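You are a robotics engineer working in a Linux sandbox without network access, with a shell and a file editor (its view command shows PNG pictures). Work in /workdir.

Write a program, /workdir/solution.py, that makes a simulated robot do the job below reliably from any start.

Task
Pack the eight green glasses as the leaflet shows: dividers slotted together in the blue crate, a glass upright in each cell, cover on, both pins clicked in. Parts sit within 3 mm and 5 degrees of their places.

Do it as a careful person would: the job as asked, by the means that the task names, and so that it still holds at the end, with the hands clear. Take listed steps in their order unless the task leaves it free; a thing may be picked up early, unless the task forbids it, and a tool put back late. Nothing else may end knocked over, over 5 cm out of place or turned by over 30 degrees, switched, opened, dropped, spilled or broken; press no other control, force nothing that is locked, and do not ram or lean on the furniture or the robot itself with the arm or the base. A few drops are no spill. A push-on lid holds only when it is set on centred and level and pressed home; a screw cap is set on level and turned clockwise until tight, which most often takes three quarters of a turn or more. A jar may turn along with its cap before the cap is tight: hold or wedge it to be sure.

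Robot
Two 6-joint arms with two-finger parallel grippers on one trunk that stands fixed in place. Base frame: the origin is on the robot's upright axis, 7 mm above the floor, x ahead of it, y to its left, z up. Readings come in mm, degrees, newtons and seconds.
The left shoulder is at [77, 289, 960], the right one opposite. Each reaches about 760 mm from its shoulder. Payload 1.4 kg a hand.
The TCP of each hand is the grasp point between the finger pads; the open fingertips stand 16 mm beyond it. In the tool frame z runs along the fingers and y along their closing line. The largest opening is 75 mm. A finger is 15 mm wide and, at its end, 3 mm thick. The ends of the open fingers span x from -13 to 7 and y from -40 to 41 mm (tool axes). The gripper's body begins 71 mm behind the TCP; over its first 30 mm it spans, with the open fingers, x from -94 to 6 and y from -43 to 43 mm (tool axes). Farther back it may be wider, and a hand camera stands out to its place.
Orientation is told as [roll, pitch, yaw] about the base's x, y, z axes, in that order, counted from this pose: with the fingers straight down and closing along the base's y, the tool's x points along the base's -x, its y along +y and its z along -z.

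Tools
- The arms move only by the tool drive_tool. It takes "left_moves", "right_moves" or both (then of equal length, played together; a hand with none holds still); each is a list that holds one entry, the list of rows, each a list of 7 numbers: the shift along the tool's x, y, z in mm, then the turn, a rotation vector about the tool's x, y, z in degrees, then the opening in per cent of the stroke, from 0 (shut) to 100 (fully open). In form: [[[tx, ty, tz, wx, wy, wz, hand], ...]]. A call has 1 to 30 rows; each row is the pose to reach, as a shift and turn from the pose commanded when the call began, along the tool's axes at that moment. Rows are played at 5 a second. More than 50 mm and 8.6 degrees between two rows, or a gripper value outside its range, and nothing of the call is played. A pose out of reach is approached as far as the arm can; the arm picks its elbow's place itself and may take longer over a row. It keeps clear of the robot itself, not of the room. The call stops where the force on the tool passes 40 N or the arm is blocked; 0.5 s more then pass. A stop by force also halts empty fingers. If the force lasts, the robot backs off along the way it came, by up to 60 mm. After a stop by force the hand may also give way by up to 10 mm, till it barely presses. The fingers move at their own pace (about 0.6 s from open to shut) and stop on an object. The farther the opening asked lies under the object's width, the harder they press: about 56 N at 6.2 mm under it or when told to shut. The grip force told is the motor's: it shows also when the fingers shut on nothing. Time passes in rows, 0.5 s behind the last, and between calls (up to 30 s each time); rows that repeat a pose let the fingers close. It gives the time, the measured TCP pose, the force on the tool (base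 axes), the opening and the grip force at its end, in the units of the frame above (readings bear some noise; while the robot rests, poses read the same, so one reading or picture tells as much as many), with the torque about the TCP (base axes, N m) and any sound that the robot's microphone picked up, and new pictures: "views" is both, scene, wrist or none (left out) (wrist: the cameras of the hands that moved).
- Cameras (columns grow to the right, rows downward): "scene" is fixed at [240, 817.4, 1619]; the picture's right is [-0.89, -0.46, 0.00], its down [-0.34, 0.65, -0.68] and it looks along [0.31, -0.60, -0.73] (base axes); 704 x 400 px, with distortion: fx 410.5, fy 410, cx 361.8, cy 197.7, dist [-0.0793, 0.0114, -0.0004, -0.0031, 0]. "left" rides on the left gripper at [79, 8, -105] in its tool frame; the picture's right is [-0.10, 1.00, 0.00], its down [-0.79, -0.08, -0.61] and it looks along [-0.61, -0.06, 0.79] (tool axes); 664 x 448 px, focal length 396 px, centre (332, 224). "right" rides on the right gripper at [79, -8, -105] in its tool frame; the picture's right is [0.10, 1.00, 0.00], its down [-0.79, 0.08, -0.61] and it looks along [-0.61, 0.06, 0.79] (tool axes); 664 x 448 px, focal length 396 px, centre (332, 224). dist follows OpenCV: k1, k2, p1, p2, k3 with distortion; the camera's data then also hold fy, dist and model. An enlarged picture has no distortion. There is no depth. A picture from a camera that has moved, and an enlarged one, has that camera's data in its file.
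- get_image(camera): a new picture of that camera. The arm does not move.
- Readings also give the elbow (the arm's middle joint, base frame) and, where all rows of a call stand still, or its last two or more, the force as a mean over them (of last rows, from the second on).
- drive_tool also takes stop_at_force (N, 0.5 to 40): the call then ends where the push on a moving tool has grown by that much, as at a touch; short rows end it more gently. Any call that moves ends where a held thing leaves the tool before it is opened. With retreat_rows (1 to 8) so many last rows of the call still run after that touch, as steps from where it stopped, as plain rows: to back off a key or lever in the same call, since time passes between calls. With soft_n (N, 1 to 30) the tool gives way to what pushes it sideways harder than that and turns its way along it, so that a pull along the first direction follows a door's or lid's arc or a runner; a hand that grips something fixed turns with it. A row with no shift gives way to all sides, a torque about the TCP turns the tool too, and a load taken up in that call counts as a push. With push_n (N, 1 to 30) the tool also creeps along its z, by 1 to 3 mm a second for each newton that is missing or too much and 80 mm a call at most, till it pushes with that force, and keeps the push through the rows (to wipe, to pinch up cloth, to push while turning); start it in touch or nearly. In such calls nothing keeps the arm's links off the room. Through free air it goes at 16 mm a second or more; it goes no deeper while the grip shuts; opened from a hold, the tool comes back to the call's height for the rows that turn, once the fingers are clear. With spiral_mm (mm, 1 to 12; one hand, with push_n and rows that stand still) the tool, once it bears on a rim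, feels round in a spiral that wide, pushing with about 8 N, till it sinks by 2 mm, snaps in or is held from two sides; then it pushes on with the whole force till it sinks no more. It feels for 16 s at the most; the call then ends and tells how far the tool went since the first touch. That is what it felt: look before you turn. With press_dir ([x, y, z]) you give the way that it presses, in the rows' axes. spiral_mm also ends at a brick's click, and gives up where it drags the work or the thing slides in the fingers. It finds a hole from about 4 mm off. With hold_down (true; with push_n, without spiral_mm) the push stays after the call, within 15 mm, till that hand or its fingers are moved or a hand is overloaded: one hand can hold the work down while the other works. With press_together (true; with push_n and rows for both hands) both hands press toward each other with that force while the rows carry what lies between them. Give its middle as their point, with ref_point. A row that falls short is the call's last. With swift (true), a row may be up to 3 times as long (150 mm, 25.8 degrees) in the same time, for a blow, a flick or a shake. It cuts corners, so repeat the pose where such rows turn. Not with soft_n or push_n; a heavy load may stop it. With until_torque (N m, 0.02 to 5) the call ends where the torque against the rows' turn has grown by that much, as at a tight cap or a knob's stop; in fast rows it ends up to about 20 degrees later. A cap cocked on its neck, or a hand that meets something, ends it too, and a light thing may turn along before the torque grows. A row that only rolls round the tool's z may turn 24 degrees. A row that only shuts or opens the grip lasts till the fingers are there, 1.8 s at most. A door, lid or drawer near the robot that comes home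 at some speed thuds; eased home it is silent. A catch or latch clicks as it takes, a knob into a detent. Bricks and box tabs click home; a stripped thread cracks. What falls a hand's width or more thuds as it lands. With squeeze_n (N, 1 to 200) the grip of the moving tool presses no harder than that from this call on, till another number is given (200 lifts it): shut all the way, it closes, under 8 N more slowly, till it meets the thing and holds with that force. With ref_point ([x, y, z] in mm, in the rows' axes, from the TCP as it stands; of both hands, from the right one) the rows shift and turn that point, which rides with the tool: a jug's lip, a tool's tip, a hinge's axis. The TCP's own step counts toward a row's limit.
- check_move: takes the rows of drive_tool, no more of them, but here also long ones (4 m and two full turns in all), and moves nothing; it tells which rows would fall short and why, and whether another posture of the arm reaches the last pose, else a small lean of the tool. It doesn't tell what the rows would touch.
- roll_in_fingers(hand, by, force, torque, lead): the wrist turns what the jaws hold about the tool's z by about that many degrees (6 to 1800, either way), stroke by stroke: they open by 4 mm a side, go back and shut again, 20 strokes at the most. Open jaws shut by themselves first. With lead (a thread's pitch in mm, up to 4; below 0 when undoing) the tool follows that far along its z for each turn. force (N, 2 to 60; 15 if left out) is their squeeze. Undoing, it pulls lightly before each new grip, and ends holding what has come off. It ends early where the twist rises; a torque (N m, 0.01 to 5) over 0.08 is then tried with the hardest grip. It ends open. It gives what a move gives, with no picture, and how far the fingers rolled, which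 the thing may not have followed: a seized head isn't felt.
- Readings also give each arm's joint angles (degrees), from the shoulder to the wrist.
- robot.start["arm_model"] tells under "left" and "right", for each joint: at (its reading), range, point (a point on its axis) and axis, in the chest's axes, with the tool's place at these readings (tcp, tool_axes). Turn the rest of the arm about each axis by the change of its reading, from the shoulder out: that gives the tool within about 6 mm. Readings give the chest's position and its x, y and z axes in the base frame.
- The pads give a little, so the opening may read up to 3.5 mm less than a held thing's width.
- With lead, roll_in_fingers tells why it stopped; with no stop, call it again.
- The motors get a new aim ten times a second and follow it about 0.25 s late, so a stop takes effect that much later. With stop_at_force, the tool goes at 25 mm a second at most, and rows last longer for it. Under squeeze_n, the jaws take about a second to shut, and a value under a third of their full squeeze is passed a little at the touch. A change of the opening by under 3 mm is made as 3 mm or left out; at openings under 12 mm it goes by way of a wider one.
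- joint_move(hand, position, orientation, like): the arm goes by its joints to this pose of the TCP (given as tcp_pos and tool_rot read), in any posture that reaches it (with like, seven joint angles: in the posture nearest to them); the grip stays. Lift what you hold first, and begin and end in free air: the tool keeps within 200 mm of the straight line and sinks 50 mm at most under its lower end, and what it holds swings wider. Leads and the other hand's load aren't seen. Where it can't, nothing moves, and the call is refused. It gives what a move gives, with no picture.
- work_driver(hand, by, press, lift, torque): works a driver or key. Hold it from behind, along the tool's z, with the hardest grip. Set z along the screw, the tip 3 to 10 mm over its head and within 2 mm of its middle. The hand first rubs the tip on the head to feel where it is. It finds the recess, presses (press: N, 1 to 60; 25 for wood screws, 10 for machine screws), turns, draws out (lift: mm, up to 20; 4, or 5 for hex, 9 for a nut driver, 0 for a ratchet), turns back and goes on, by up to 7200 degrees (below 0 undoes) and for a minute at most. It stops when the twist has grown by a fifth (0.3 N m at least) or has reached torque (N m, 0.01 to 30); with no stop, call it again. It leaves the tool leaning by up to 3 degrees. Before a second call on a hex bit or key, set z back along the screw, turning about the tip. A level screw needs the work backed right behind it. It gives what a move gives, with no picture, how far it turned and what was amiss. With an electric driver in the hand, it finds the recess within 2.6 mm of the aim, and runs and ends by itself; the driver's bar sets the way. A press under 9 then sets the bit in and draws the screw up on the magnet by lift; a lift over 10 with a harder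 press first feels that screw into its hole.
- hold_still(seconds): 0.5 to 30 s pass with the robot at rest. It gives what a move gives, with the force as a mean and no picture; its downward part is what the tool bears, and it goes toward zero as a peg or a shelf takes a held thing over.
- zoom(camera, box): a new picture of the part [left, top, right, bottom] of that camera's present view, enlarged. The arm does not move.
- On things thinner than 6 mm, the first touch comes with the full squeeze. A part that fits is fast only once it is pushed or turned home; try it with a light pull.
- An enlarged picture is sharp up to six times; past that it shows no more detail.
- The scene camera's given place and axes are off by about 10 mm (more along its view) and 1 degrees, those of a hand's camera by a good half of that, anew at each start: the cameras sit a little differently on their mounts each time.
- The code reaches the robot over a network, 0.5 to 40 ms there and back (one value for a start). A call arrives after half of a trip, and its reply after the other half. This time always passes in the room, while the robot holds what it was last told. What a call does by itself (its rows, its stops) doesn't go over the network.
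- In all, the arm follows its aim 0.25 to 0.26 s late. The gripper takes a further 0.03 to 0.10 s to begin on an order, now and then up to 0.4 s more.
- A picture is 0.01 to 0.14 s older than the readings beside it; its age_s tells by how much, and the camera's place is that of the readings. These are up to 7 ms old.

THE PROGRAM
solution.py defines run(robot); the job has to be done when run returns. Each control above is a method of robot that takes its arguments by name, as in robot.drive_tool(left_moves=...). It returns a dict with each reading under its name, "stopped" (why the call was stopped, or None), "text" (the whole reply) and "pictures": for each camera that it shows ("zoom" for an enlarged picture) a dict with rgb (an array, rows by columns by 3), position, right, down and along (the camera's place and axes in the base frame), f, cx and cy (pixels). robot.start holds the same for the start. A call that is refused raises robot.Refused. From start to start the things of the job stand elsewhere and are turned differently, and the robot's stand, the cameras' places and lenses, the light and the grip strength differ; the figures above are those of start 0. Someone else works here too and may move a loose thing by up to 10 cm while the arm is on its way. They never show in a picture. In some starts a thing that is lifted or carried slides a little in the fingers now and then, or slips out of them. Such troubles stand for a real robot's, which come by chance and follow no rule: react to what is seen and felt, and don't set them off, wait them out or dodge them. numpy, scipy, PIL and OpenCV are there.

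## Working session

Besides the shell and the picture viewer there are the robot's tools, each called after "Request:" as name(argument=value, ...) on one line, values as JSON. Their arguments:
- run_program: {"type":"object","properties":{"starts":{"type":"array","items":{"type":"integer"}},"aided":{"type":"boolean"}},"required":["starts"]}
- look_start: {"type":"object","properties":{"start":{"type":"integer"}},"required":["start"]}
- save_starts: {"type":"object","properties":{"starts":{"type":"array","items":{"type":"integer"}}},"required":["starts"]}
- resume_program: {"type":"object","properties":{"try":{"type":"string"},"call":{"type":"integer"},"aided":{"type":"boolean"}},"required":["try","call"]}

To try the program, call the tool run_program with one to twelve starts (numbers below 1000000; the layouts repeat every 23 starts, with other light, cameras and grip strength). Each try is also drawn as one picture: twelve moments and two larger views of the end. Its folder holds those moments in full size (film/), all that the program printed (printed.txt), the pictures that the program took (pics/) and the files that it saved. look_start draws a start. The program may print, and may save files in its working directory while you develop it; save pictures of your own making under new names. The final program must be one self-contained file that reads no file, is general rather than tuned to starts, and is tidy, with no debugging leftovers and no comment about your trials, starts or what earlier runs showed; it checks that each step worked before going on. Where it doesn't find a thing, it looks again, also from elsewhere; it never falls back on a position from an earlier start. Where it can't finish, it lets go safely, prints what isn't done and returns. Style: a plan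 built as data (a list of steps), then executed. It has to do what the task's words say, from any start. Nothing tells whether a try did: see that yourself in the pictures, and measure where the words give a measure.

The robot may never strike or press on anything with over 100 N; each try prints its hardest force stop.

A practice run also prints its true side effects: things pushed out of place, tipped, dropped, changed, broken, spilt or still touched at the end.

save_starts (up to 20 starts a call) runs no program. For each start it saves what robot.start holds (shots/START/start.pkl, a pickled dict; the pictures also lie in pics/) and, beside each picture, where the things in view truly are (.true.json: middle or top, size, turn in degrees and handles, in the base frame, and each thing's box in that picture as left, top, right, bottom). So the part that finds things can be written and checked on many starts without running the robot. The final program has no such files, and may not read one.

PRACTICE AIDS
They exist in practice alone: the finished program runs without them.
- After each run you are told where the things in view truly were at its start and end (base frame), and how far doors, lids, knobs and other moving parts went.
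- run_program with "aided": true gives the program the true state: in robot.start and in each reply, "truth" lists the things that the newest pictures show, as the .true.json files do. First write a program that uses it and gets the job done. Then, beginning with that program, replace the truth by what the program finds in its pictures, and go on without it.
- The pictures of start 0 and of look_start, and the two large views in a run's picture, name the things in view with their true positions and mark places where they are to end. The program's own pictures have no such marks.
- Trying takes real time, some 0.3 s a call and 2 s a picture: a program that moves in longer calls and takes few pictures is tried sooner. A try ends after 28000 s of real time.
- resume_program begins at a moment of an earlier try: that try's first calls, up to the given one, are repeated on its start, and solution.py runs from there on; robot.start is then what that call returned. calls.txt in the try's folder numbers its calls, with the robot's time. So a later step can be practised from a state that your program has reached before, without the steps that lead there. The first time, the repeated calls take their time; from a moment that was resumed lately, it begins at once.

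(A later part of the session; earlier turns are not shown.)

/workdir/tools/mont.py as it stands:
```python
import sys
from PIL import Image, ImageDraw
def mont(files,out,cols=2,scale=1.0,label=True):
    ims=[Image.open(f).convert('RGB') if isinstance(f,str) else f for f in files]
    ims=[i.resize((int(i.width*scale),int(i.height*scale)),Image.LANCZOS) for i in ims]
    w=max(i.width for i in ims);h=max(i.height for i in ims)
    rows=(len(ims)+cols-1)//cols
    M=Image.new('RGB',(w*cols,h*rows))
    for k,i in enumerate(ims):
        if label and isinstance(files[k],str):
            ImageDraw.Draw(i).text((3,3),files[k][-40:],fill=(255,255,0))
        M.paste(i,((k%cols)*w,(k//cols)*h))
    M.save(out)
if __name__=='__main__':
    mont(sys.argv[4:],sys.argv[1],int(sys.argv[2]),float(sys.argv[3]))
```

Request:
run_program(starts=[11,13,18,39,37,46,26,29], aided=true)

```text
start 11: the program ran to its end; ended at 3888 s after 2728 calls; force stops 0; side effects: none; picture: runs/027_start11/film.png
truly, at the start (base frame, mm): blue glass crate middle [513.0, 107.0, 757.0], turned 171.0 degrees; long divider middle [441.0, 444.0, 762.0], turned 16.0 degrees; short divider middle [501.0, 505.0, 762.0], turned 16.0 degrees; short divider middle [357.0, 463.0, 762.0], turned 16.0 degrees; short divider middle [418.0, 524.0, 762.0], turned 16.0 degrees; green dessert glass middle [597.0, -62.0, 767.0], turned -62.0 degrees; green dessert glass middle [683.0, -255.0, 775.0], turned -80.0 degrees; green dessert glass middle [727.0, -116.0, 772.0], turned -147.0 degrees; green dessert glass middle [594.0, -143.0, 775.0], turned -78.0 degrees; green dessert glass middle [611.0, -221.0, 775.0], turned -78.0 degrees; green dessert glass middle [457.0,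 -275.0, 773.0], turned 90.0 degrees; green dessert glass middle [456.0, -166.0, 775.0], turned 14.0 degrees; green dessert glass middle [532.0, -238.0, 775.0], turned -78.0 degrees; clear crate cover middle [468.0, 352.0, 775.0], turned 16.0 degrees; red locking pin middle [514.0, -143.0, 752.0], turned -23.0 degrees; red locking pin middle [469.0, -363.0, 744.0], turned -146.0 degrees
truly, at the end (base frame, mm): blue glass crate middle [441.0, 59.0, 757.0], turned 101.0 degrees; long divider middle [441.0, 59.0, 758.0], turned -79.0 degrees; short divider middle [441.0, 59.0, 758.0], turned 11.0 degrees; short divider middle [429.0, 122.0, 758.0], turned 11.0 degrees; short divider middle [453.0, -4.0, 758.0], turned 10.0 degrees; green dessert glass middle [407.0, 87.0, 771.0], turned -29.0 degrees; green dessert glass middle [453.0, 159.0, 771.0], turned -66.0 degrees; green dessert glass middle [464.0, 97.0, 771.0], turned -114.0 degrees; green dessert glass middle [476.0, 33.0, 771.0], turned -41.0 degrees; green dessert glass middle [393.0, 147.0, 771.0], turned 98.0 degrees; green dessert glass middle [429.0, -40.0, 771.0], turned 50.0 degrees; green dessert glass middle [416.0, 20.0, 771.0], turned 46.0 degrees; green dessert glass middle [488.0, -30.0, 771.0], turned -37.0 degrees; clear crate cover middle [489.0, 204.0, 802.0], turned -49.0 degrees; red locking pin middle [514.0, -143.0, 752.0], turned -23.0 degrees; red locking pin middle [469.0, -363.0, 744.0], turned -146.0 degrees

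start 13: the program ran to its end; ended at 1059 s after 774 calls; force stops 0; side effects: none; picture: runs/027_start13/film.png
truly, at the start (base frame, mm): blue glass crate middle [484.0, 236.0, 756.0], turned 149.0 degrees; long divider middle [420.0, 583.0, 761.0], turned 15.0 degrees; short divider middle [336.0, 605.0, 761.0], turned 15.0 degrees; short divider middle [398.0, 665.0, 761.0], turned 15.0 degrees; green dessert glass middle [596.0, 2.0, 774.0], turned -79.0 degrees; green dessert glass middle [632.0, -68.0, 774.0], turned 55.0 degrees; green dessert glass middle [627.0, -155.0, 774.0], turned -79.0 degrees; green dessert glass middle [526.0, 10.0, 774.0], turned 27.0 degrees; green dessert glass middle [551.0, -87.0, 774.0], turned 21.0 degrees; green dessert glass middle [549.0, -171.0, 774.0], turned -79.0 degrees; green dessert glass middle [410.0, 1.0, 774.0], turned 38.0 degrees; green dessert glass middle [433.0, -93.0, 774.0], turned -170.0 degrees; clear crate cover middle [444.0, 490.0, 773.0], turned 15.0 degrees; red locking pin middle [395.0, -195.0, 744.0], turned 130.0 degrees; red locking pin middle [431.0, -194.0, 763.0], turned -79.0 degrees; glass board middle [519.0, -95.0, 745.0], turned -79.0 degrees
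truly, at the end (base frame, mm): blue glass crate middle [372.0, 211.0, 756.0], turned 101.0 degrees; long divider middle [372.0, 211.0, 757.0], turned -79.0 degrees; short divider middle [385.0, 149.0, 757.0], turned 11.0 degrees; short divider middle [359.0, 274.0, 757.0], turned 11.0 degrees; short divider middle [372.0, 211.0, 757.0], turned 11.0 degrees; green dessert glass middle [337.0, 236.0, 770.0], turned -87.0 degrees; green dessert glass middle [407.0, 186.0, 770.0], turned 87.0 degrees; green dessert glass middle [350.0, 177.0, 770.0], turned -26.0 degrees; green dessert glass middle [393.0, 248.0, 770.0], turned 29.0 degrees; green dessert glass middle [420.0, 124.0, 770.0], turned 54.0 degrees; green dessert glass middle [361.0, 112.0, 770.0], turned -38.0 degrees; green dessert glass middle [323.0, 299.0, 770.0], turned 129.0 degrees; green dessert glass middle [382.0, 310.0, 770.0], turned -147.0 degrees; clear crate cover middle [372.0, 211.0, 801.0], turned -79.0 degrees; red locking pin middle [401.0, 62.0, 779.0], turned -69.0 degrees; red locking pin middle [342.0, 360.0, 779.0], turned -122.0 degrees

start 18: the program ran to its end; ended at 1178 s after 881 calls; force stops 0; side effects: none; picture: runs/027_start18/film.png
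truly, at the start (base frame, mm): blue glass crate middle [463.0, 153.0, 766.0], turned -1.0 degrees; long divider middle [381.0, 513.0, 771.0], turned 15.0 degrees; short divider middle [442.0, 573.0, 771.0], turned 15.0 degrees; short divider middle [297.0, 534.0, 771.0], turned 15.0 degrees; short divider middle [359.0, 594.0, 771.0], turned 15.0 degrees; green dessert glass middle [624.0, 0.0, 780.0], turned 0.0 degrees; green dessert glass middle [631.0, -138.0, 784.0], turned -78.0 degrees; green dessert glass middle [705.0, -216.0, 781.0], turned 47.0 degrees; green dessert glass middle [524.0, -61.0, 784.0], turned 179.0 degrees; green dessert glass middle [560.0, -139.0, 784.0], turned 123.0 degrees; green dessert glass middle [593.0, -244.0, 784.0], turned 31.0 degrees; green dessert glass middle [390.0, -53.0, 781.0], turned -154.0 degrees; green dessert glass middle [475.0, -172.0, 784.0], turned -78.0 degrees; clear crate cover middle [405.0, 420.0, 784.0], turned 15.0 degrees; red locking pin middle [426.0, -116.0, 761.0], turned 119.0 degrees; red locking pin middle [434.0, -222.0, 761.0], turned -67.0 degrees
truly, at the end (base frame, mm): blue glass crate middle [446.0, 148.0, 766.0], turned -66.0 degrees; long divider middle [446.0, 148.0, 767.0], turned -66.0 degrees; short divider middle [473.0, 90.0, 767.0], turned 24.0 degrees; short divider middle [447.0, 148.0, 767.0], turned 24.0 degrees; short divider middle [420.0, 206.0, 767.0], turned 24.0 degrees; green dessert glass middle [512.0, 72.0, 780.0], turned 11.0 degrees; green dessert glass middle [406.0, 165.0, 780.0], turned -43.0 degrees; green dessert glass middle [486.0, 131.0, 780.0], turned 146.0 degrees; green dessert glass middle [461.0, 191.0, 780.0], turned -153.0 degrees; green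 dessert glass middle [432.0, 106.0, 780.0], turned 169.0 degrees; green dessert glass middle [379.0, 224.0, 780.0], turned 30.0 degrees; green dessert glass middle [434.0, 248.0, 780.0], turned -37.0 degrees; green dessert glass middle [457.0, 47.0, 780.0], turned -24.0 degrees; clear crate cover middle [447.0, 148.0, 812.0], turned -66.0 degrees; red locking pin middle [508.0, 8.0, 789.0], turned -67.0 degrees; red locking pin middle [385.0, 287.0, 789.0], turned 103.0 degrees

start 39: the program ran to its end; ended at 1262 s after 1010 calls; force stops 0; side effects: none; picture: runs/027_start39/film.png
truly, at the start (base frame, mm): blue glass crate middle [422.0, 202.0, 767.0], turned -33.0 degrees; long divider middle [364.0, 566.0, 772.0], turned 17.0 degrees; short divider middle [280.0, 584.0, 772.0], turned 17.0 degrees; short divider middle [339.0, 647.0, 772.0], turned 17.0 degrees; green dessert glass middle [595.0, -14.0, 785.0], turned -82.0 degrees; green dessert glass middle [606.0, -93.0, 785.0], turned -82.0 degrees; green dessert glass middle [639.0, -161.0, 785.0], turned -95.0 degrees; green dessert glass middle [516.0, -26.0, 785.0], turned -82.0 degrees; green dessert glass middle [527.0, -105.0, 785.0], turned -82.0 degrees; green dessert glass middle [375.0, -65.0, 785.0], turned 0.0 degrees; green dessert glass middle [437.0, -37.0, 785.0], turned -82.0 degrees; green dessert glass middle [402.0, -169.0, 785.0], turned 7.0 degrees; clear crate cover middle [393.0, 475.0, 784.0], turned 17.0 degrees; red locking pin middle [480.0, -193.0, 774.0], turned -82.0 degrees; red locking pin middle [577.0, -181.0, 761.0], turned -75.0 degrees; glass board middle [512.0, -107.0, 756.0], turned -82.0 degrees
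truly, at the end (base frame, mm): blue glass crate middle [361.0, 176.0, 767.0], turned -72.0 degrees; long divider middle [361.0, 176.0, 768.0], turned -72.0 degrees; short divider middle [361.0, 176.0, 768.0], turned 18.0 degrees; short divider middle [341.0, 236.0, 768.0], turned 18.0 degrees; short divider middle [381.0, 115.0, 768.0], turned 18.0 degrees; green dessert glass middle [399.0, 154.0, 781.0], turned -53.0 degrees; green dessert glass middle [342.0, 134.0, 781.0], turned -38.0 degrees; green dessert glass middle [303.0, 256.0, 781.0], turned -39.0 degrees; green dessert glass middle [320.0, 197.0, 781.0], turned 131.0 degrees; green dessert glass middle [418.0, 92.0, 781.0], turned -43.0 degrees; green dessert glass middle [359.0, 277.0, 781.0], turned 40.0 degrees; green dessert glass middle [378.0, 216.0, 781.0], turned -66.0 degrees; green dessert glass middle [362.0, 75.0, 781.0], turned 46.0 degrees; clear crate cover middle [361.0, 176.0, 812.0], turned -72.0 degrees; red locking pin middle [408.0, 31.0, 789.0], turned -148.0 degrees; red locking pin middle [313.0, 320.0, 789.0], turned 120.0 degrees

start 37: the program ran to its end; ended at 1112 s after 849 calls; force stops 0; side effects: none; picture: runs/027_start37/film.png
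truly, at the start (base frame, mm): blue glass crate middle [424.0, 175.0, 754.0], turned 117.0 degrees; long divider middle [403.0, 535.0, 759.0], turned 12.0 degrees; short divider middle [467.0, 592.0, 759.0], turned 12.0 degrees; short divider middle [321.0, 561.0, 759.0], turned 12.0 degrees; short divider middle [385.0, 617.0, 759.0], turned 12.0 degrees; green dessert glass middle [614.0, -34.0, 772.0], turned -77.0 degrees; green dessert glass middle [632.0, -112.0, 772.0], turned -77.0 degrees; green dessert glass middle [650.0, -190.0, 772.0], turned -77.0 degrees; green dessert glass middle [536.0, -52.0, 772.0], turned -77.0 degrees; green dessert glass middle [554.0, -130.0, 772.0], turned -77.0 degrees; green dessert glass middle [572.0, -208.0, 772.0], turned -77.0 degrees; green dessert glass middle [458.0, -71.0, 772.0], turned -77.0 degrees; green dessert glass middle [386.0, -127.0, 769.0], turned -156.0 degrees; clear crate cover middle [423.0, 441.0, 771.0], turned 12.0 degrees; red locking pin middle [526.0, -246.0, 749.0], turned -71.0 degrees; red locking pin middle [481.0, -139.0, 749.0], turned 156.0 degrees
truly, at the end (base frame, mm): blue glass crate middle [425.0, 175.0, 754.0], turned 117.0 degrees; long divider middle [425.0, 174.0, 755.0], turned -63.0 degrees; short divider middle [454.0, 117.0, 755.0], turned 27.0 degrees; short divider middle [396.0, 231.0, 755.0], turned 27.0 degrees; short divider middle [425.0, 175.0, 755.0], turned 27.0 degrees; green dessert glass middle [438.0, 216.0, 768.0], turned -70.0 degrees; green dessert glass middle [495.0, 101.0, 768.0], turned -39.0 degrees; green dessert glass middle [466.0, 158.0, 768.0], turned -54.0 degrees; green dessert glass middle [383.0, 189.0, 768.0], turned 60.0 degrees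; green dessert glass middle [413.0, 130.0, 768.0], turned -35.0 degrees; green dessert glass middle [442.0, 76.0, 768.0], turned -21.0 degrees; green dessert glass middle [408.0, 274.0, 768.0], turned -43.0 degrees; green dessert glass middle [355.0, 246.0, 768.0], turned -130.0 degrees; clear crate cover middle [425.0, 175.0, 799.0], turned -63.0 degrees; red locking pin middle [494.0, 39.0, 777.0], turned -109.0 degrees; red locking pin middle [356.0, 310.0, 776.0], turned 70.0 degrees

start 46: the program ran to its end; ended at 666 s after 591 calls; force stops 0; side effects: none; picture: runs/027_start46/film.png
truly, at the start (base frame, mm): blue glass crate middle [490.0, 68.0, 758.0], turned -131.0 degrees; long divider middle [476.0, 429.0, 763.0], turned 8.0 degrees; short divider middle [544.0, 481.0, 763.0], turned 8.0 degrees; short divider middle [396.0, 460.0, 763.0], turned 8.0 degrees; short divider middle [464.0, 512.0, 763.0], turned 8.0 degrees; green dessert glass middle [651.0, -152.0, 776.0], turned 30.0 degrees; green dessert glass middle [649.0, -260.0, 776.0], turned -79.0 degrees; green dessert glass middle [643.0, -326.0, 776.0], turned 13.0 degrees; green dessert glass middle [571.0, -164.0, 776.0], turned -126.0 degrees; green dessert glass middle [571.0, -296.0, 776.0], turned -165.0 degrees; green dessert glass middle [441.0, -192.0, 776.0], turned 98.0 degrees; green dessert glass middle [431.0, -327.0, 776.0], turned 120.0 degrees; green dessert glass middle [492.0, -291.0, 776.0], turned -79.0 degrees; clear crate cover middle [489.0, 334.0, 775.0], turned 8.0 degrees; red locking pin middle [568.0, -346.0, 753.0], turned 95.0 degrees; divider board middle [480.0, 399.0, 745.0], turned -82.0 degrees
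truly, at the end (base frame, mm): blue glass crate middle [490.0, 68.0, 758.0], turned -131.0 degrees; long divider middle [476.0, 429.0, 763.0], turned 8.0 degrees; short divider middle [544.0, 481.0, 763.0], turned 8.0 degrees; short divider middle [396.0, 460.0, 763.0], turned 8.0 degrees; short divider middle [464.0, 512.0, 763.0], turned 8.0 degrees; green dessert glass middle [651.0, -152.0, 776.0], turned 30.0 degrees; green dessert glass middle [649.0, -260.0, 776.0], turned -79.0 degrees; green dessert glass middle [643.0, -326.0, 776.0], turned 13.0 degrees; green dessert glass middle [571.0, -164.0, 776.0], turned -126.0 degrees; green dessert glass middle [571.0, -296.0, 776.0], turned -165.0 degrees; green dessert glass middle [441.0, -192.0, 776.0], turned 98.0 degrees; green dessert glass middle [431.0, -327.0, 776.0], turned 120.0 degrees; green dessert glass middle [492.0, -291.0, 776.0], turned -79.0 degrees; clear crate cover middle [489.0, 334.0, 775.0], turned 8.0 degrees; divider board middle [480.0, 399.0, 745.0], turned -82.0 degrees

start 26: the program ran to its end; ended at 1958 s after 1637 calls; force stops 0; side effects: none; picture: runs/027_start26/film.png
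truly, at the start (base frame, mm): blue glass crate middle [387.0, 21.0, 754.0], turned 82.0 degrees; long divider middle [383.0, 391.0, 759.0], turned 7.0 degrees; short divider middle [453.0, 442.0, 759.0], turned 7.0 degrees; short divider middle [304.0, 425.0, 759.0], turned 7.0 degrees; short divider middle [374.0, 475.0, 759.0], turned 7.0 degrees; green dessert glass middle [551.0, -202.0, 772.0], turned -85.0 degrees; green dessert glass middle [576.0, -270.0, 772.0], turned 175.0 degrees; green dessert glass middle [619.0, -353.0, 769.0], turned -62.0 degrees; green dessert glass middle [471.0, -209.0, 772.0], turned -85.0 degrees; green dessert glass middle [477.0, -288.0, 772.0], turned -85.0 degrees; green dessert glass middle [484.0, -368.0, 772.0], turned -85.0 degrees; green dessert glass middle [391.0, -215.0, 772.0], turned -85.0 degrees; green dessert glass middle [358.0, -302.0, 772.0], turned -29.0 degrees; clear crate cover middle [394.0, 296.0, 771.0], turned 7.0 degrees; red locking pin middle [550.0, -349.0, 749.0], turned 12.0 degrees; red locking pin middle [348.0, -406.0, 749.0], turned -136.0 degrees
truly, at the end (base frame, mm): blue glass crate middle [384.0, 22.0, 754.0], turned 83.0 degrees; long divider middle [384.0, 21.0, 755.0], turned -97.0 degrees; short divider middle [392.0, 85.0, 755.0], turned -7.0 degrees; short divider middle [384.0, 21.0, 755.0], turned -7.0 degrees; green dessert glass middle [363.0, 116.0, 768.0], turned 26.0 degrees; green dessert glass middle [418.0, 52.0, 768.0], turned -154.0 degrees; green dessert glass middle [425.0, 113.0, 768.0], turned -28.0 degrees; green dessert glass middle [408.0, -12.0, 768.0], turned -62.0 degrees; green dessert glass middle [357.0, 55.0, 768.0], turned -42.0 degrees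; clear crate cover middle [380.0, 22.0, 804.0], turned -97.0 degrees; red locking pin middle [402.0, 173.0, 781.0], turned 45.0 degrees; divider board middle [387.0, 362.0, 741.0], turned -83.0 degrees

start 29: the program ran to its end; ended at 1153 s after 804 calls; force stops 0; side effects: none; picture: runs/027_start29/film.png
truly, at the start (base frame, mm): blue glass crate middle [488.0, 59.0, 757.0], turned 176.0 degrees; long divider middle [562.0, 354.0, 762.0], turned -9.0 degrees; short divider middle [643.0, 384.0, 762.0], turned -9.0 degrees; short divider middle [494.0, 407.0, 762.0], turned -9.0 degrees; short divider middle [575.0, 437.0, 762.0], turned -9.0 degrees; green dessert glass middle [513.0, -258.0, 775.0], turned -103.0 degrees; green dessert glass middle [495.0, -336.0, 775.0], turned -103.0 degrees; green dessert glass middle [529.0, -424.0, 772.0], turned -90.0 degrees; green dessert glass middle [459.0, -181.0, 770.0], turned 174.0 degrees; green dessert glass middle [417.0, -319.0, 775.0], turned -103.0 degrees; green dessert glass middle [407.0, -409.0, 775.0], turned -80.0 degrees; green dessert glass middle [374.0, -203.0, 775.0], turned -100.0 degrees; green dessert glass middle [271.0, -225.0, 772.0], turned -52.0 degrees; clear crate cover middle [547.0, 259.0, 774.0], turned -9.0 degrees; red locking pin middle [277.0, -336.0, 752.0], turned -107.0 degrees; red locking pin middle [343.0, -284.0, 751.0], turned -40.0 degrees
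truly, at the end (base frame, mm): blue glass crate middle [364.0, 13.0, 757.0], turned 83.0 degrees; long divider middle [364.0, 13.0, 758.0], turned -97.0 degrees; short divider middle [372.0, 77.0, 758.0], turned -7.0 degrees; short divider middle [363.0, 14.0, 758.0], turned -7.0 degrees; short divider middle [356.0, -50.0, 758.0], turned -7.0 degrees; green dessert glass middle [338.0, 49.0, 771.0], turned -77.0 degrees; green dessert glass middle [398.0, 42.0, 771.0], turned -66.0 degrees; green dessert glass middle [407.0, 105.0, 771.0], turned -44.0 degrees; green dessert glass middle [347.0, 112.0, 771.0], turned 140.0 degrees; green dessert glass middle [329.0, -16.0, 771.0], turned -65.0 degrees; green dessert glass middle [380.0, -86.0, 771.0], turned -115.0 degrees; green dessert glass middle [390.0, -23.0, 771.0], turned -88.0 degrees; green dessert glass middle [322.0, -77.0, 771.0], turned -15.0 degrees; clear crate cover middle [365.0, 14.0, 802.0], turned -97.0 degrees; red locking pin middle [344.0, -133.0, 791.0], turned -131.0 degrees; red locking pin middle [383.0, 165.0, 779.0], turned 80.0 degrees
```

```bash
cd /workdir && python3 tools/s.py 027 | cut -c1-700; cat tools/g.sh; cat tools/v.py
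```

```text
11: @ Lcr0>@ Llo5.@ Lsh5. Lsh5. Lsh5.@ Rgl15. Rgl23. Rgl20. Rgl25. Rgl25 <c427p131 the glass is not between the fingers> Rgl35. Rgl35. <c529p160 the glass does not show in its seat> Lgl0. Rgl40. Lgl5. Rgl60> Rgl19. Lgl20.@ Lco5 <c786p227 stopped in row 11 (left hand): the held thing left the tool; the commanded pose > <c786p227 the left arm was stopped: stopped in row 11 (left hand): the held thing left the> <c936p296 no cover is to be seen> <c1243p437 no cover is to be seen> <c2726p1116 Not done: put the cover on; click both pins in; take the hands away> [3888s p1116 cpu 534] {'no cover is to be seen': 5}
13: @ Lcr0>@ Llo5.@ Lsh5. Lsh5. Lsh15.@ Lgl10. Rgl15. Lgl25. Rgl25. Lgl25. Rgl30. Rgl35. Lgl5. Rgl35.@ Lco5.@ Rpi12> Rpi43. push!!*! Lpi46. push!!*!@ [1059s p222 cpu 50] 
18: @ Lcr0>@ Llo5.@ Lsh0. Lsh5. Lsh5.@ Lgl10 <c245p82 the glass is not between the fingers> Lgl0. Rgl25. Rgl25. Lgl30. Rgl30.. Lgl5. Rgl35. Lgl20. Lgl41. Rgl49> Lgl5.@ Lco5.@ Rpi43. push!!*! Rpi2> Lpi43. push!!!*!@ [1178s p245 cpu 62] 
26:  Llo5.@ Lsh5. Lsh5. Lsh15.@ Rgl5. Rgl0. Rgl15. Rgl10. Rgl15. Rgl15. <c443p138 the glass does not show in its seat> Lgl10. Rgl20. Rgl31.@ Lco5.@ Rpi2> Rpi43. push!!*! Rpi3> Lpi41. push!!!!!!!!!!!!!!! push!!!!!!!!!!!!!!! push!!!!!!!!!!!!!!! push!!!!!!!!!!!!!!! push!!!!!!!!!!!!!!! push!!!!!!!!!!!!!!! push!!!!!!!!!!!!!!! push!!!!!!!!!!!!!!! push!!!!!!!!!!!!!!! push!!!!!!!!!!!!!!! push!!!!!!!!!!!!!!! push!!!!!!!!!!!!!!! push!!!!!!!!!!!!!!! push!!!!!!!!!!!!!!! push!!!!!!!!!!!!!!! push!!!!!!!!!!!!!!! push!!!!!!!!!!!!!!! push!!!!!!!!!!!!!!! push!!!!!!!!!!!!!!! push!!!!!!!!!!!!!!! push!!!!!!!!!!!!!!! push!!!!!!!!!!!!!!! push!!!!!!!!!!!!!!! push!!!!!!!!!!!!!!! push!!!!!!!!!!!!!!! push!!!!!!!!!!!!!
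29: @ Lcr0>@ Llo10..@ Lsh5. Lsh10. Lsh25.@ Rgl10. Rgl0. Rgl5. Rgl15. Rgl10. Rgl4. Rgl9. Lgl33.@ Lco15.@ Rpi2> Lpi42. push!!!*! Rpi10> Rpi43. push <c737p222 the pin does not show in its seat> Lpi49 <c763p233 the pin is not where it was> Lpi52 <c773p237 the pin is not where it was> Lpi50 Lpi53 Rpi55 Rpi56 <c802p247 Not done: click both pins in; take the hands away> [1153s p247 cpu 65] {'the pin is not where it was': 6}
37:  Llo5.@ Lsh5. Lsh5.. Lsh5.@ Lgl10. Lgl25. Rgl25. Rgl25. Lgl35. Lgl0. Rgl40. Rgl40. Rgl45..@ Lco5.@ Rpi3> Rpi42. push!!!!!!!!!!!!!!! push!!*! Rpi2> Lpi43. push!!*!@ [1112s p246 cpu 47] 
39: @ Lcr0>@ Llo4.@ Lsh5. Lsh5. Lsh10......G.@ Rgl15. Lgl15. Lgl20. Rgl20. Rgl20. Lgl10. Rgl30. Rgl35. Rgl35.@ Lco5..@ Rpi0. push!!!!!!!!!!!!!!! push!!!!!!!!!!!!!!!* Rpi20> Lpi43. push!!*!@ [1262s p253 cpu 54] 
46:  < the left arm could not be calibrated> < the left arm could not be calibrated> < Not done: calibrate the arms; find the parts; slot the long divider into the cra> [666s p363 cpu 96] {'the left arm could not be calibrated': 6}
# g.sh run from to [pattern to drop]: log lines between two calls
awk -v a=$2 -v b=$3 '/^\[[0-9]+ /{n=substr($1,2)+0} n>=a&&n<=b' /workdir/runs/$1/out.txt | grep -v -E "${4:-^ }" | sed -E 's/ +/ /g; s/ [0-9]+s / /' | cut -c1-150
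"""v.py [-s scale] [-c cols] run:k[:l,t,r,b] ... : pictures with their logged fits"""
from lib import *
a=sys.argv[1:]; sc=1.; cols=3; raw=False
while a[0][0]=='-':
    if a[0]=='-s': sc=float(a[1]); a=a[2:]
    elif a[0]=='-c': cols=int(a[1]); a=a[2:]
    elif a[0]=='-r': raw=True; a=a[1:]
ims=[]; runs={}
for x in a:
    r,ks,*bx=x.split(':'); R=runs.get(r) or runs.setdefault(r,Run(r))
    for k in map(int,ks.split(',')):
        p=R.pic(k); bb=tuple(map(int,bx[0].split(','))) if bx else None
        items=[] if raw else [((lambda eye,e=Edges(**e):keep(e,p.sees(apply(f,e.points))) if False else e),f) for kk,who,e,f,g in R.D.get('fits',[]) if kk==k and len(e['cue'])]
        ims.append(draw(p,items,z=664/(bb[2]-bb[0]) if bb else 1,box=bb,text=f'{r}:{k}'))
mont(ims,'view/a.png',min(cols,len(ims)),sc)
```

```bash
cd /workdir && grep -v '  fit\|TEXT' runs/027_start46/out.txt | cut -c1-220 | head -70
```

```text
the left arm could not be calibrated
the left arm could not be calibrated
the left arm could not be calibrated
the left arm could not be calibrated
the left arm could not be calibrated
the left arm could not be calibrated
Not done: calibrate the arms; find the parts; slot the long divider into the crate; slot the short dividers onto it; stand a glass in each cell; put the cover on; click both pins in; take the hands away
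[591 666s p363] cpu 96
```

```bash
cd /workdir && cat tools/lib.py; python3 tools/v.py -r -s 0.6 027_start46:0,1,2,3,4,5; cat src/c_vision.py
```

```text
import sys,pickle,json,glob,os,time
os.environ.setdefault('OMP_NUM_THREADS','1'); os.environ.setdefault('OPENBLAS_NUM_THREADS','1')
sys.path.insert(0,'/workdir/tools')
for _f in sorted(glob.glob('/workdir/src/*.py')): exec(compile(open(_f).read(),_f,'exec'))
from PIL import Image
from mont import mont
np.set_printoptions(precision=2,suppress=True,linewidth=200)
def load(run):
    log=pickle.load(open(run+'/log.pkl','rb')); out=[]; last={}
    F={c:sorted(glob.glob(f'{run}/pics/*_{c}.png'),key=lambda f:int(os.path.basename(f).split('_')[0])) for c in ('left','right','scene','zoom')}
    for i,(name,kw,r) in enumerate(log):
        if 'left_tcp_pos' in r or 'right_tcp_pos' in r: last={**last,**r}
        for c,p in (r.get('pictures') or {}).items():
            f=F[c].pop(0) if F[c] else ''
            out.append(dict(i=i,cam=c,of=kw.get('camera',c),file=f,p=p,state=last,truth=r.get('truth')))
    return log,out
def rgb(d): return np.array(Image.open(d['file']).convert('RGB'))
def camT(p):
    U,_,V=np.linalg.svd(np.array([p['right'],p['down'],p['along']]).T); return pose(p['position'],U@V)
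def draw(pic,items,z=1,box=None,clear=False,text=None):
    im=np.clip(as_float(pic),0,255).astype(np.uint8)
    if clear: im=np.where(pic.clear[...,None]>0,im,im//2+np.uint8([60,0,60]))
    l,t,r,b=box or (0,0,664,448)
    v=cv2.resize(im[t:b,l:r],None,fx=z,fy=z,interpolation=cv2.INTER_CUBIC)
    for k,(shape,T) in enumerate(items):
        e=shape(apply(inverse(T),pic.eye[:3,3])); X=apply(T,e.points)
        for u in pic.project(X):
            x,y=((u-[l,t]+.5)*z-.5).round().astype(int)
            if 0<=x<v.shape[1] and 0<=y<v.shape[0]: v[y:y+2,x:x+2]=(255,0,255) if e.cue[0]!=RED else (0,255,255)
    if text: cv2.putText(v,text,(4,14),0,.5,(255,255,0),1)
    return Image.fromarray(v)
def drawfit(pic,shape,T,size=(664,448),reach=2.5,text=None,pad=12):
    e=shape(apply(inverse(T),pic.eye[:3,3]));X=apply(T,e.points);vis=pic.sees(X);U=pic.project(X)[vis]
    if not len(U): U=pic.project(X)
    lo=np.maximum(U.min(0)-pad,0);hi=np.minimum(U.max(0)+pad,[664,448]);z=min(np.array(size)/np.maximum(hi-lo,10))
    v=cv2.warpAffine(np.clip(as_float(pic),0,255).astype(np.uint8),np.array([[z,0,-lo[0]*z],[0,z,-lo[1]*z]]),size,flags=cv2.INTER_CUBIC)
    s=seek_edges(pic,shape,T,reach);good=set()
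    if s: er,_=misfit(pic,T,*s[:3]);good={tuple(x) for x in s[0][abs(er)<.4*reach]}
    for u,x in zip(U,e.points[vis]):
        a,b=((u-lo)*z).round().astype(int);v[max(b-1,0):b+1,max(a-1,0):a+1]=(0,255,0) if tuple(x) in good else (255,0,255)
    if text: cv2.putText(v,text,(4,14),0,.45,(255,255,0),1)
    return Image.fromarray(v)
class Run:
    def __init__(s,run):
        s.run=run if '/' in run else sorted(glob.glob(f'runs/*_start{run}'))[-1]; s.D=pickle.load(open(s.run+'/dev.pkl','rb')); s.P=s.D['pics']
        F={c:sorted(glob.glob(f'{s.run}/pics/*_{c}.png'),key=lambda f:int(os.path.basename(f).split('_')[0])) for c in ('left','right','zoom')}
        for c in F:
            mine=[d for d in s.P if d['cam']==c]
            fs=F[c][len(F[c])-len(mine):] if len(F[c])>=len(mine) else F[c][(c!='zoom'):]
            for d,f in zip(mine,fs): d['file']=f
    def pic(s,k):
        d=s.P[k]; p=Picture(dict(rgb=rgb(d),f=d['f'],cx=d['c'][0]+.5,cy=d['c'][1]+.5),d['eye'],d['gains']); p.clear=cv2.imdecode(d['clear'],0); p.d=d; p.k=k; return p
    def marks(s,n): return [(s.pic(k),T) for m,k,T in s.D['marks'] if m==n]
def plane(p,T,o,a,b,ra,rb,z,step=5):
    A,Bv=np.meshgrid(np.arange(*ra,1/z),np.arange(rb[1],rb[0],-1/z)); X=np.array(o)+A[...,None]*np.array(a)+Bv[...,None]*np.array(b)
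    v=np.clip(sample(as_float(p),p.project(apply(T,X)),cv2.INTER_CUBIC),0,255).astype(np.uint8)
    for x in range(-(-int(ra[0])//step)*step,int(ra[1]),step):
        i=int(round((x-ra[0])*z))
        if x%(2*step)==0: cv2.putText(v,str(x),(i-10,10),0,.35,(0,255,255),1)
        for y in range(-(-int(rb[0])//step)*step,int(rb[1]),step):
            j=int(round((rb[1]-y)*z)); v[j:j+2,i:i+2]=(255,0,255)
            if y%(2*step)==0: cv2.putText(v,str(y),(0,j+4),0,.35,(0,255,255),1)
    return Image.fromarray(v)
def mapview(B,pics,extra=()):
    G=FINE; acc=np.zeros(G.xy.shape[:2]+(3,)); w=np.zeros(G.xy.shape[:2])
    for p in pics:
        for c in range(3): f,s=G.flatten(p,as_float(p)[...,c],B.table); acc[...,c]+=f
        w+=s
    im=np.ascontiguousarray(np.clip(acc/np.maximum(w,1e-3)[...,None],0,255).astype(np.uint8))
    cs,_=cv2.findContours(cv2.resize((B.bare>0).astype(np.uint8),im.shape[1::-1]),cv2.RETR_LIST,cv2.CHAIN_APPROX_NONE); cv2.drawContours(im,cs,-1,(0,255,0),1)
    for col,bl in (((255,0,255),B.clutter),((255,255,0),B.blocks()),((255,0,0),extra)):
        for f,h,*_ in bl:
            P=(apply(f,corners(-h,h))[:,:2]-G.corner)/G.cell; cv2.polylines(im,[cv2.convexHull(P[:,::-1].round().astype(np.int32))],True,col,1)
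    return Image.fromarray(im[::-1,::-1][40:,100:-130])
class Rb: pass
def state(R,n):
    r=Rb(); r.start=pickle.load(open('/workdir/shots/0/start.pkl','rb')); J=Packer(r); n=max(k for k in R.D['states'] if k<=n); S=pickle.loads(R.D['states'][n]); B=J.bench
    vars(B).update(S['bench']); B.clutter=[Block(*b) for b in B.clutter]; B.bare=R.D['bare']; B.things=[]
    for name,v in S['things']: t=Thing([k for k in (CRATE,*FINDERS) if k.name==name][0],v['frame']); vars(t).update(v); B.things.append(t)
    for h,(v,k) in S['arms'].items(): vars(J.arms[h]).update(v); J.arms[h].held=None if k is None else B.things[k]
    return J
def track(R,name):
    last=None
    for k,d in enumerate(R.P):
        now=[(t['centre'],t['yaw'],t['tilt']) for t in d['truth'] or [] if name in t['name']]
        if now and (last is None or any(min(np.linalg.norm(np.subtract(a[0],b[0])) for b in last)>2.5 for a in now)): print('p%d c%d'%(k,d['n']),now); last=now

# ---------------------------------------------------------------- pictures

Fit = namedtuple('Fit', 'frame share count spread')


class Picture:
    """A white-balanced picture from a hand's camera, whose pose in the room is `eye`."""

    def __init__(self, data, eye, gains):
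        self.rgb = np.asarray(data['rgb'])
        self.focal, self.centre = data['f'], np.array([data['cx'], data['cy']]) - 0.5
        self.eye, self.gains = eye, np.float32(gains)
        self.clear = np.zeros(self.rgb.shape[:2], np.uint8)
        self.clear[3:-3, 3:-3] = 1

    def project(self, points):
        seen = apply(inverse(self.eye), points)
        return seen[..., :2] / np.maximum(seen[..., 2:], 5.0) * self.focal + self.centre

    def rays(self, pixels):
        flat = (np.asarray(pixels, float) - self.centre) / self.focal
        return unit(np.concatenate([flat, np.ones_like(flat[..., :1])], -1) @ self.eye[:3, :3].T)

    def hide(self, hulls, margin=5):
        """Marks what lies behind these convex bodies as not seen."""
        for hull in hulls:
            outline = cv2.convexHull(np.round(self.project(hull)).astype(np.int32))
            cv2.fillConvexPoly(self.clear, outline, 0)
            cv2.polylines(self.clear, [outline], True, 0, 2 * margin)

    def without(self, hulls):
        other = copy.copy(self)
        other.clear = self.clear.copy()
        other.hide(hulls)
        return other

    def scale(self, point):
        """Pixels to a millimetre at this point."""
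        return self.focal / max(np.linalg.norm(point - self.eye[:3, 3]), 60)

    def sees(self, points):
        return sample(self.clear, self.project(points), cv2.INTER_NEAREST) > 0

    def colours(self, pixels):
        """Red, green, blue and the glasses' tint at these pixels."""
        rgb = sample(as_float(self), pixels)
        red, green, blue = np.moveaxis(np.log(rgb + 10), -1, 0)
        return np.concatenate([rgb, 200 * np.clip(green - np.maximum(red, (red + blue) / 2), 0, 1)[..., None]], -1)


@lru_cache(maxsize=6)
def as_float(picture):
    return picture.rgb * picture.gains


@lru_cache(maxsize=40)
def mask(picture, colour):
    """Where the picture has this colour."""
    red, green, blue = cv2.split(cv2.log(cv2.GaussianBlur(as_float(picture), (0, 0), 0.8) + 10))
    if colour == 'blue':
        found = (blue - red > 0.33) & (blue - green > 0.13)
    elif colour == 'yellow':
        found = (green - blue > 0.36) & (red - green > -0.09) & (red - green < 0.45)
    elif colour == 'red':
        found = (red - green > 0.5) & (green - blue < 0.3)
    elif colour == 'teal':
        found = (green - red > 0.3) & (green - blue < 0.35 * (green - red)) & (blue - green < 0.1)
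    else:
        found = (green - red > 0.1) & (green - (red + blue) / 2 > 0.09) & (green - blue > 0.35 * (green - red))
    return found.astype(np.uint8)


def sample(image, pixels, how=cv2.INTER_LINEAR):
    pixels = np.asarray(pixels, np.float32)
    if not pixels.size:
        return np.zeros(pixels.shape[:-1] + image.shape[2:], image.dtype)
    rows = pixels.reshape(len(pixels) if pixels.ndim > 2 else 1, -1, 2)
    return cv2.remap(image, rows, None, how).reshape(pixels.shape[:-1] + image.shape[2:])


def seek_edges(picture, shape, frame, reach):
    """Looks across each visible edge of the shape for that edge in the picture.

    Gives the points whose edge was found, its pixel, normal and cue there, and how many were sought.
    """
    edges = shape(apply(inverse(frame), picture.eye[:3, 3]))
    edges = keep(edges, picture.sees(apply(frame, edges.points)))
    if len(edges.cue) < 4:
        return None
    pixels = picture.project(apply(frame, edges.points))
    along = unit(picture.project(apply(frame, edges.points + 0.1 * edges.along)) - pixels)
    normal = along[:, ::-1] * [-1, 1]
    normal[((picture.project(apply(frame, edges.points + 0.1 * edges.side)) - pixels) * normal).sum(1) < 0] *= -1
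    rim = int(np.clip(3.6 * picture.focal / np.linalg.norm(apply(frame, edges.points[0]) - picture.eye[:3, 3]), 4, 14))
    offsets = np.arange(-round(2 * reach) - rim, round(2 * reach) + rim + 1) / 2
    spots = pixels[:, None] + normal[:, None] * offsets[:, None]
    profile = sum(picture.colours(spots + k * along[:, None]) for k in (-1.2, 0, 1.2)) / 3

    level = profile[..., :3].mean((1, 2), keepdims=True) + 1
    profile[..., :3] = (profile[..., :3] / level) ** 2.2 * level / 2.2  # blur is even only in linear light

    def moved(by):
        return profile[:, rim + by:profile.shape[1] - rim + by]

    step = moved(2) - moved(-2)
    strength = np.einsum('nmc,nc->nm', step, CUE_WEIGHTS[edges.cue])
    strength[edges.cue == ANY] = np.linalg.norm(step[edges.cue == ANY, :, :3], axis=2)
    if RIM in edges.cue:
        core = np.mean([moved(k) for k in range(-(rim // 3), rim // 3 + 1)], 0)
        strength[edges.cue == RIM] = (core - (moved(rim) + moved(-rim)) / 2)[edges.cue == RIM, :, 3]
    offsets = offsets[rim:-rim]
    middle = strength[:, 1:-1]
    peaks = (middle >= strength[:, :-2]) & (middle > strength[:, 2:]) & (middle > 7)
    merit = np.sqrt(np.where(peaks, middle, 0)) * np.exp(-0.5 * (offsets[1:-1] / reach) ** 2)
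    outside = np.einsum('nmc,nc->nm', moved(-4), CUE_WEIGHTS[edges.cue] * (edges.cue == YELLOW)[:, None])
    merit /= 1 + (np.maximum(outside[:, 1:-1], 0) / 15) ** 2
    found = np.flatnonzero(peaks.any(1))
    best = merit[found].argmax(1) + 1
    before, top, after = (strength[found, best + k] for k in (-1, 0, 1))
    offset = offsets[best] + 0.25 * (before - after) / (before - 2 * top + after)
    return (edges.points[found], pixels[found] + normal[found] * offset[:, None], normal[found],
            edges.cue[found], len(pixels))


def nudge(change):
    return pose(change[:3], turn(change[3:]))


def difference(frame, other):
    """Shift and turn that lead from one frame to the other, in the first one's axes."""
    step = inverse(frame) @ other
    return np.r_[step[:3, 3], np.degrees(cv2.Rodrigues(step[:3, :3])[0].ravel())]


def misfit(picture, frame, points, pixels, normal):
    """How far the edges lie from where they were found, and how that changes with the frame."""
    local = inverse(picture.eye) @ frame
    seen = apply(local, points)
    scale = picture.focal / seen[:, 2:]
    error = ((pixels - seen[:, :2] * scale - picture.centre) * normal).sum(1)
    slope = np.c_[normal, -(normal * seen[:, :2]).sum(1) / seen[:, 2]] * scale @ local[:3, :3]
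    return error, np.c_[slope, np.radians(np.cross(points, slope))]


def fit(pictures, shape, guess, freedom, reaches=(12, 7, 4, 2.5), start=None):
    """Moves the shape onto its edges in the pictures; `freedom` is how far the guess may be off."""
    frame = guess if start is None else start
    prior = np.diag(1 / np.square([*freedom, 0.25]))  # the last unknown is how far edges bleed, in pixels
    for reach in reaches:
        found = [(p, seek_edges(p, shape, frame, reach)) for p in pictures]
        found = [(p, edges) for p, edges in found if edges]
        if not found:
            return Fit(guess, 0.0, 0, np.linalg.inv(prior)[:6, :6])
        signed, bleed = np.concatenate([edges[3] != ANY for _, edges in found]), 0.0
        for _ in range(4):
            error, slope = map(np.concatenate, zip(*(misfit(p, frame, *edges[:3]) for p, edges in found)))
            slope, left = np.c_[slope, signed], error - bleed * signed
            weighted = slope.T / (1 + (3 * left / reach) ** 2) ** 2 * (2.5 / reach) ** 2
            spread = np.linalg.inv(weighted @ slope + prior)
            *change, bleed = spread @ (weighted @ error - prior @ np.r_[difference(guess, frame), 0])
            frame = frame @ nudge(change)
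    count = int((abs(left) < 0.4 * reach).sum())
    return Fit(frame, count / sum(edges[4] for _, edges in found), count, spread[:6, :6])


def refit(picture, shape, guess, slack, freedom, jumps=(), margin=0.06):
    """Fits a shape whose edges may be `slack` mm from the guess; a jump away from it has to gain by the margin."""
    reach = max(slack * picture.scale(guess[:3, 3]), 4)
    reaches = np.geomspace(reach, 2.5, 2 + int(2 * math.log(reach / 2.5)))
    first = fit([picture], shape, guess, freedom, reaches)
    others = [fit([picture], shape, guess @ jump, freedom, reaches) for jump in jumps if first.share < 0.97 - margin]
    better = [other for other in others if other.share > first.share + margin and other.count > first.count]
    return max(better, key=lambda found: found.share, default=first)Traceback (most recent call last):
  File "/workdir/tools/v.py", line 10, in <module>
    r,ks,*bx=x.split(':'); R=runs.get(r) or runs.setdefault(r,Run(r))
                                                              ~~~^^^
  File "/workdir/tools/lib.py", line 45, in __init__
    s.run=run if '/' in run else sorted(glob.glob(f'runs/*_start{run}'))[-1]; s.D=pickle.load(open(s.run+'/dev.pkl','rb')); s.P=s.D['pics']
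                                 ~~~~~~~~~~~~~~~~~~~~~~~~~~~~~~~~~~~~~~~^^^^
IndexError: list index out of range
```

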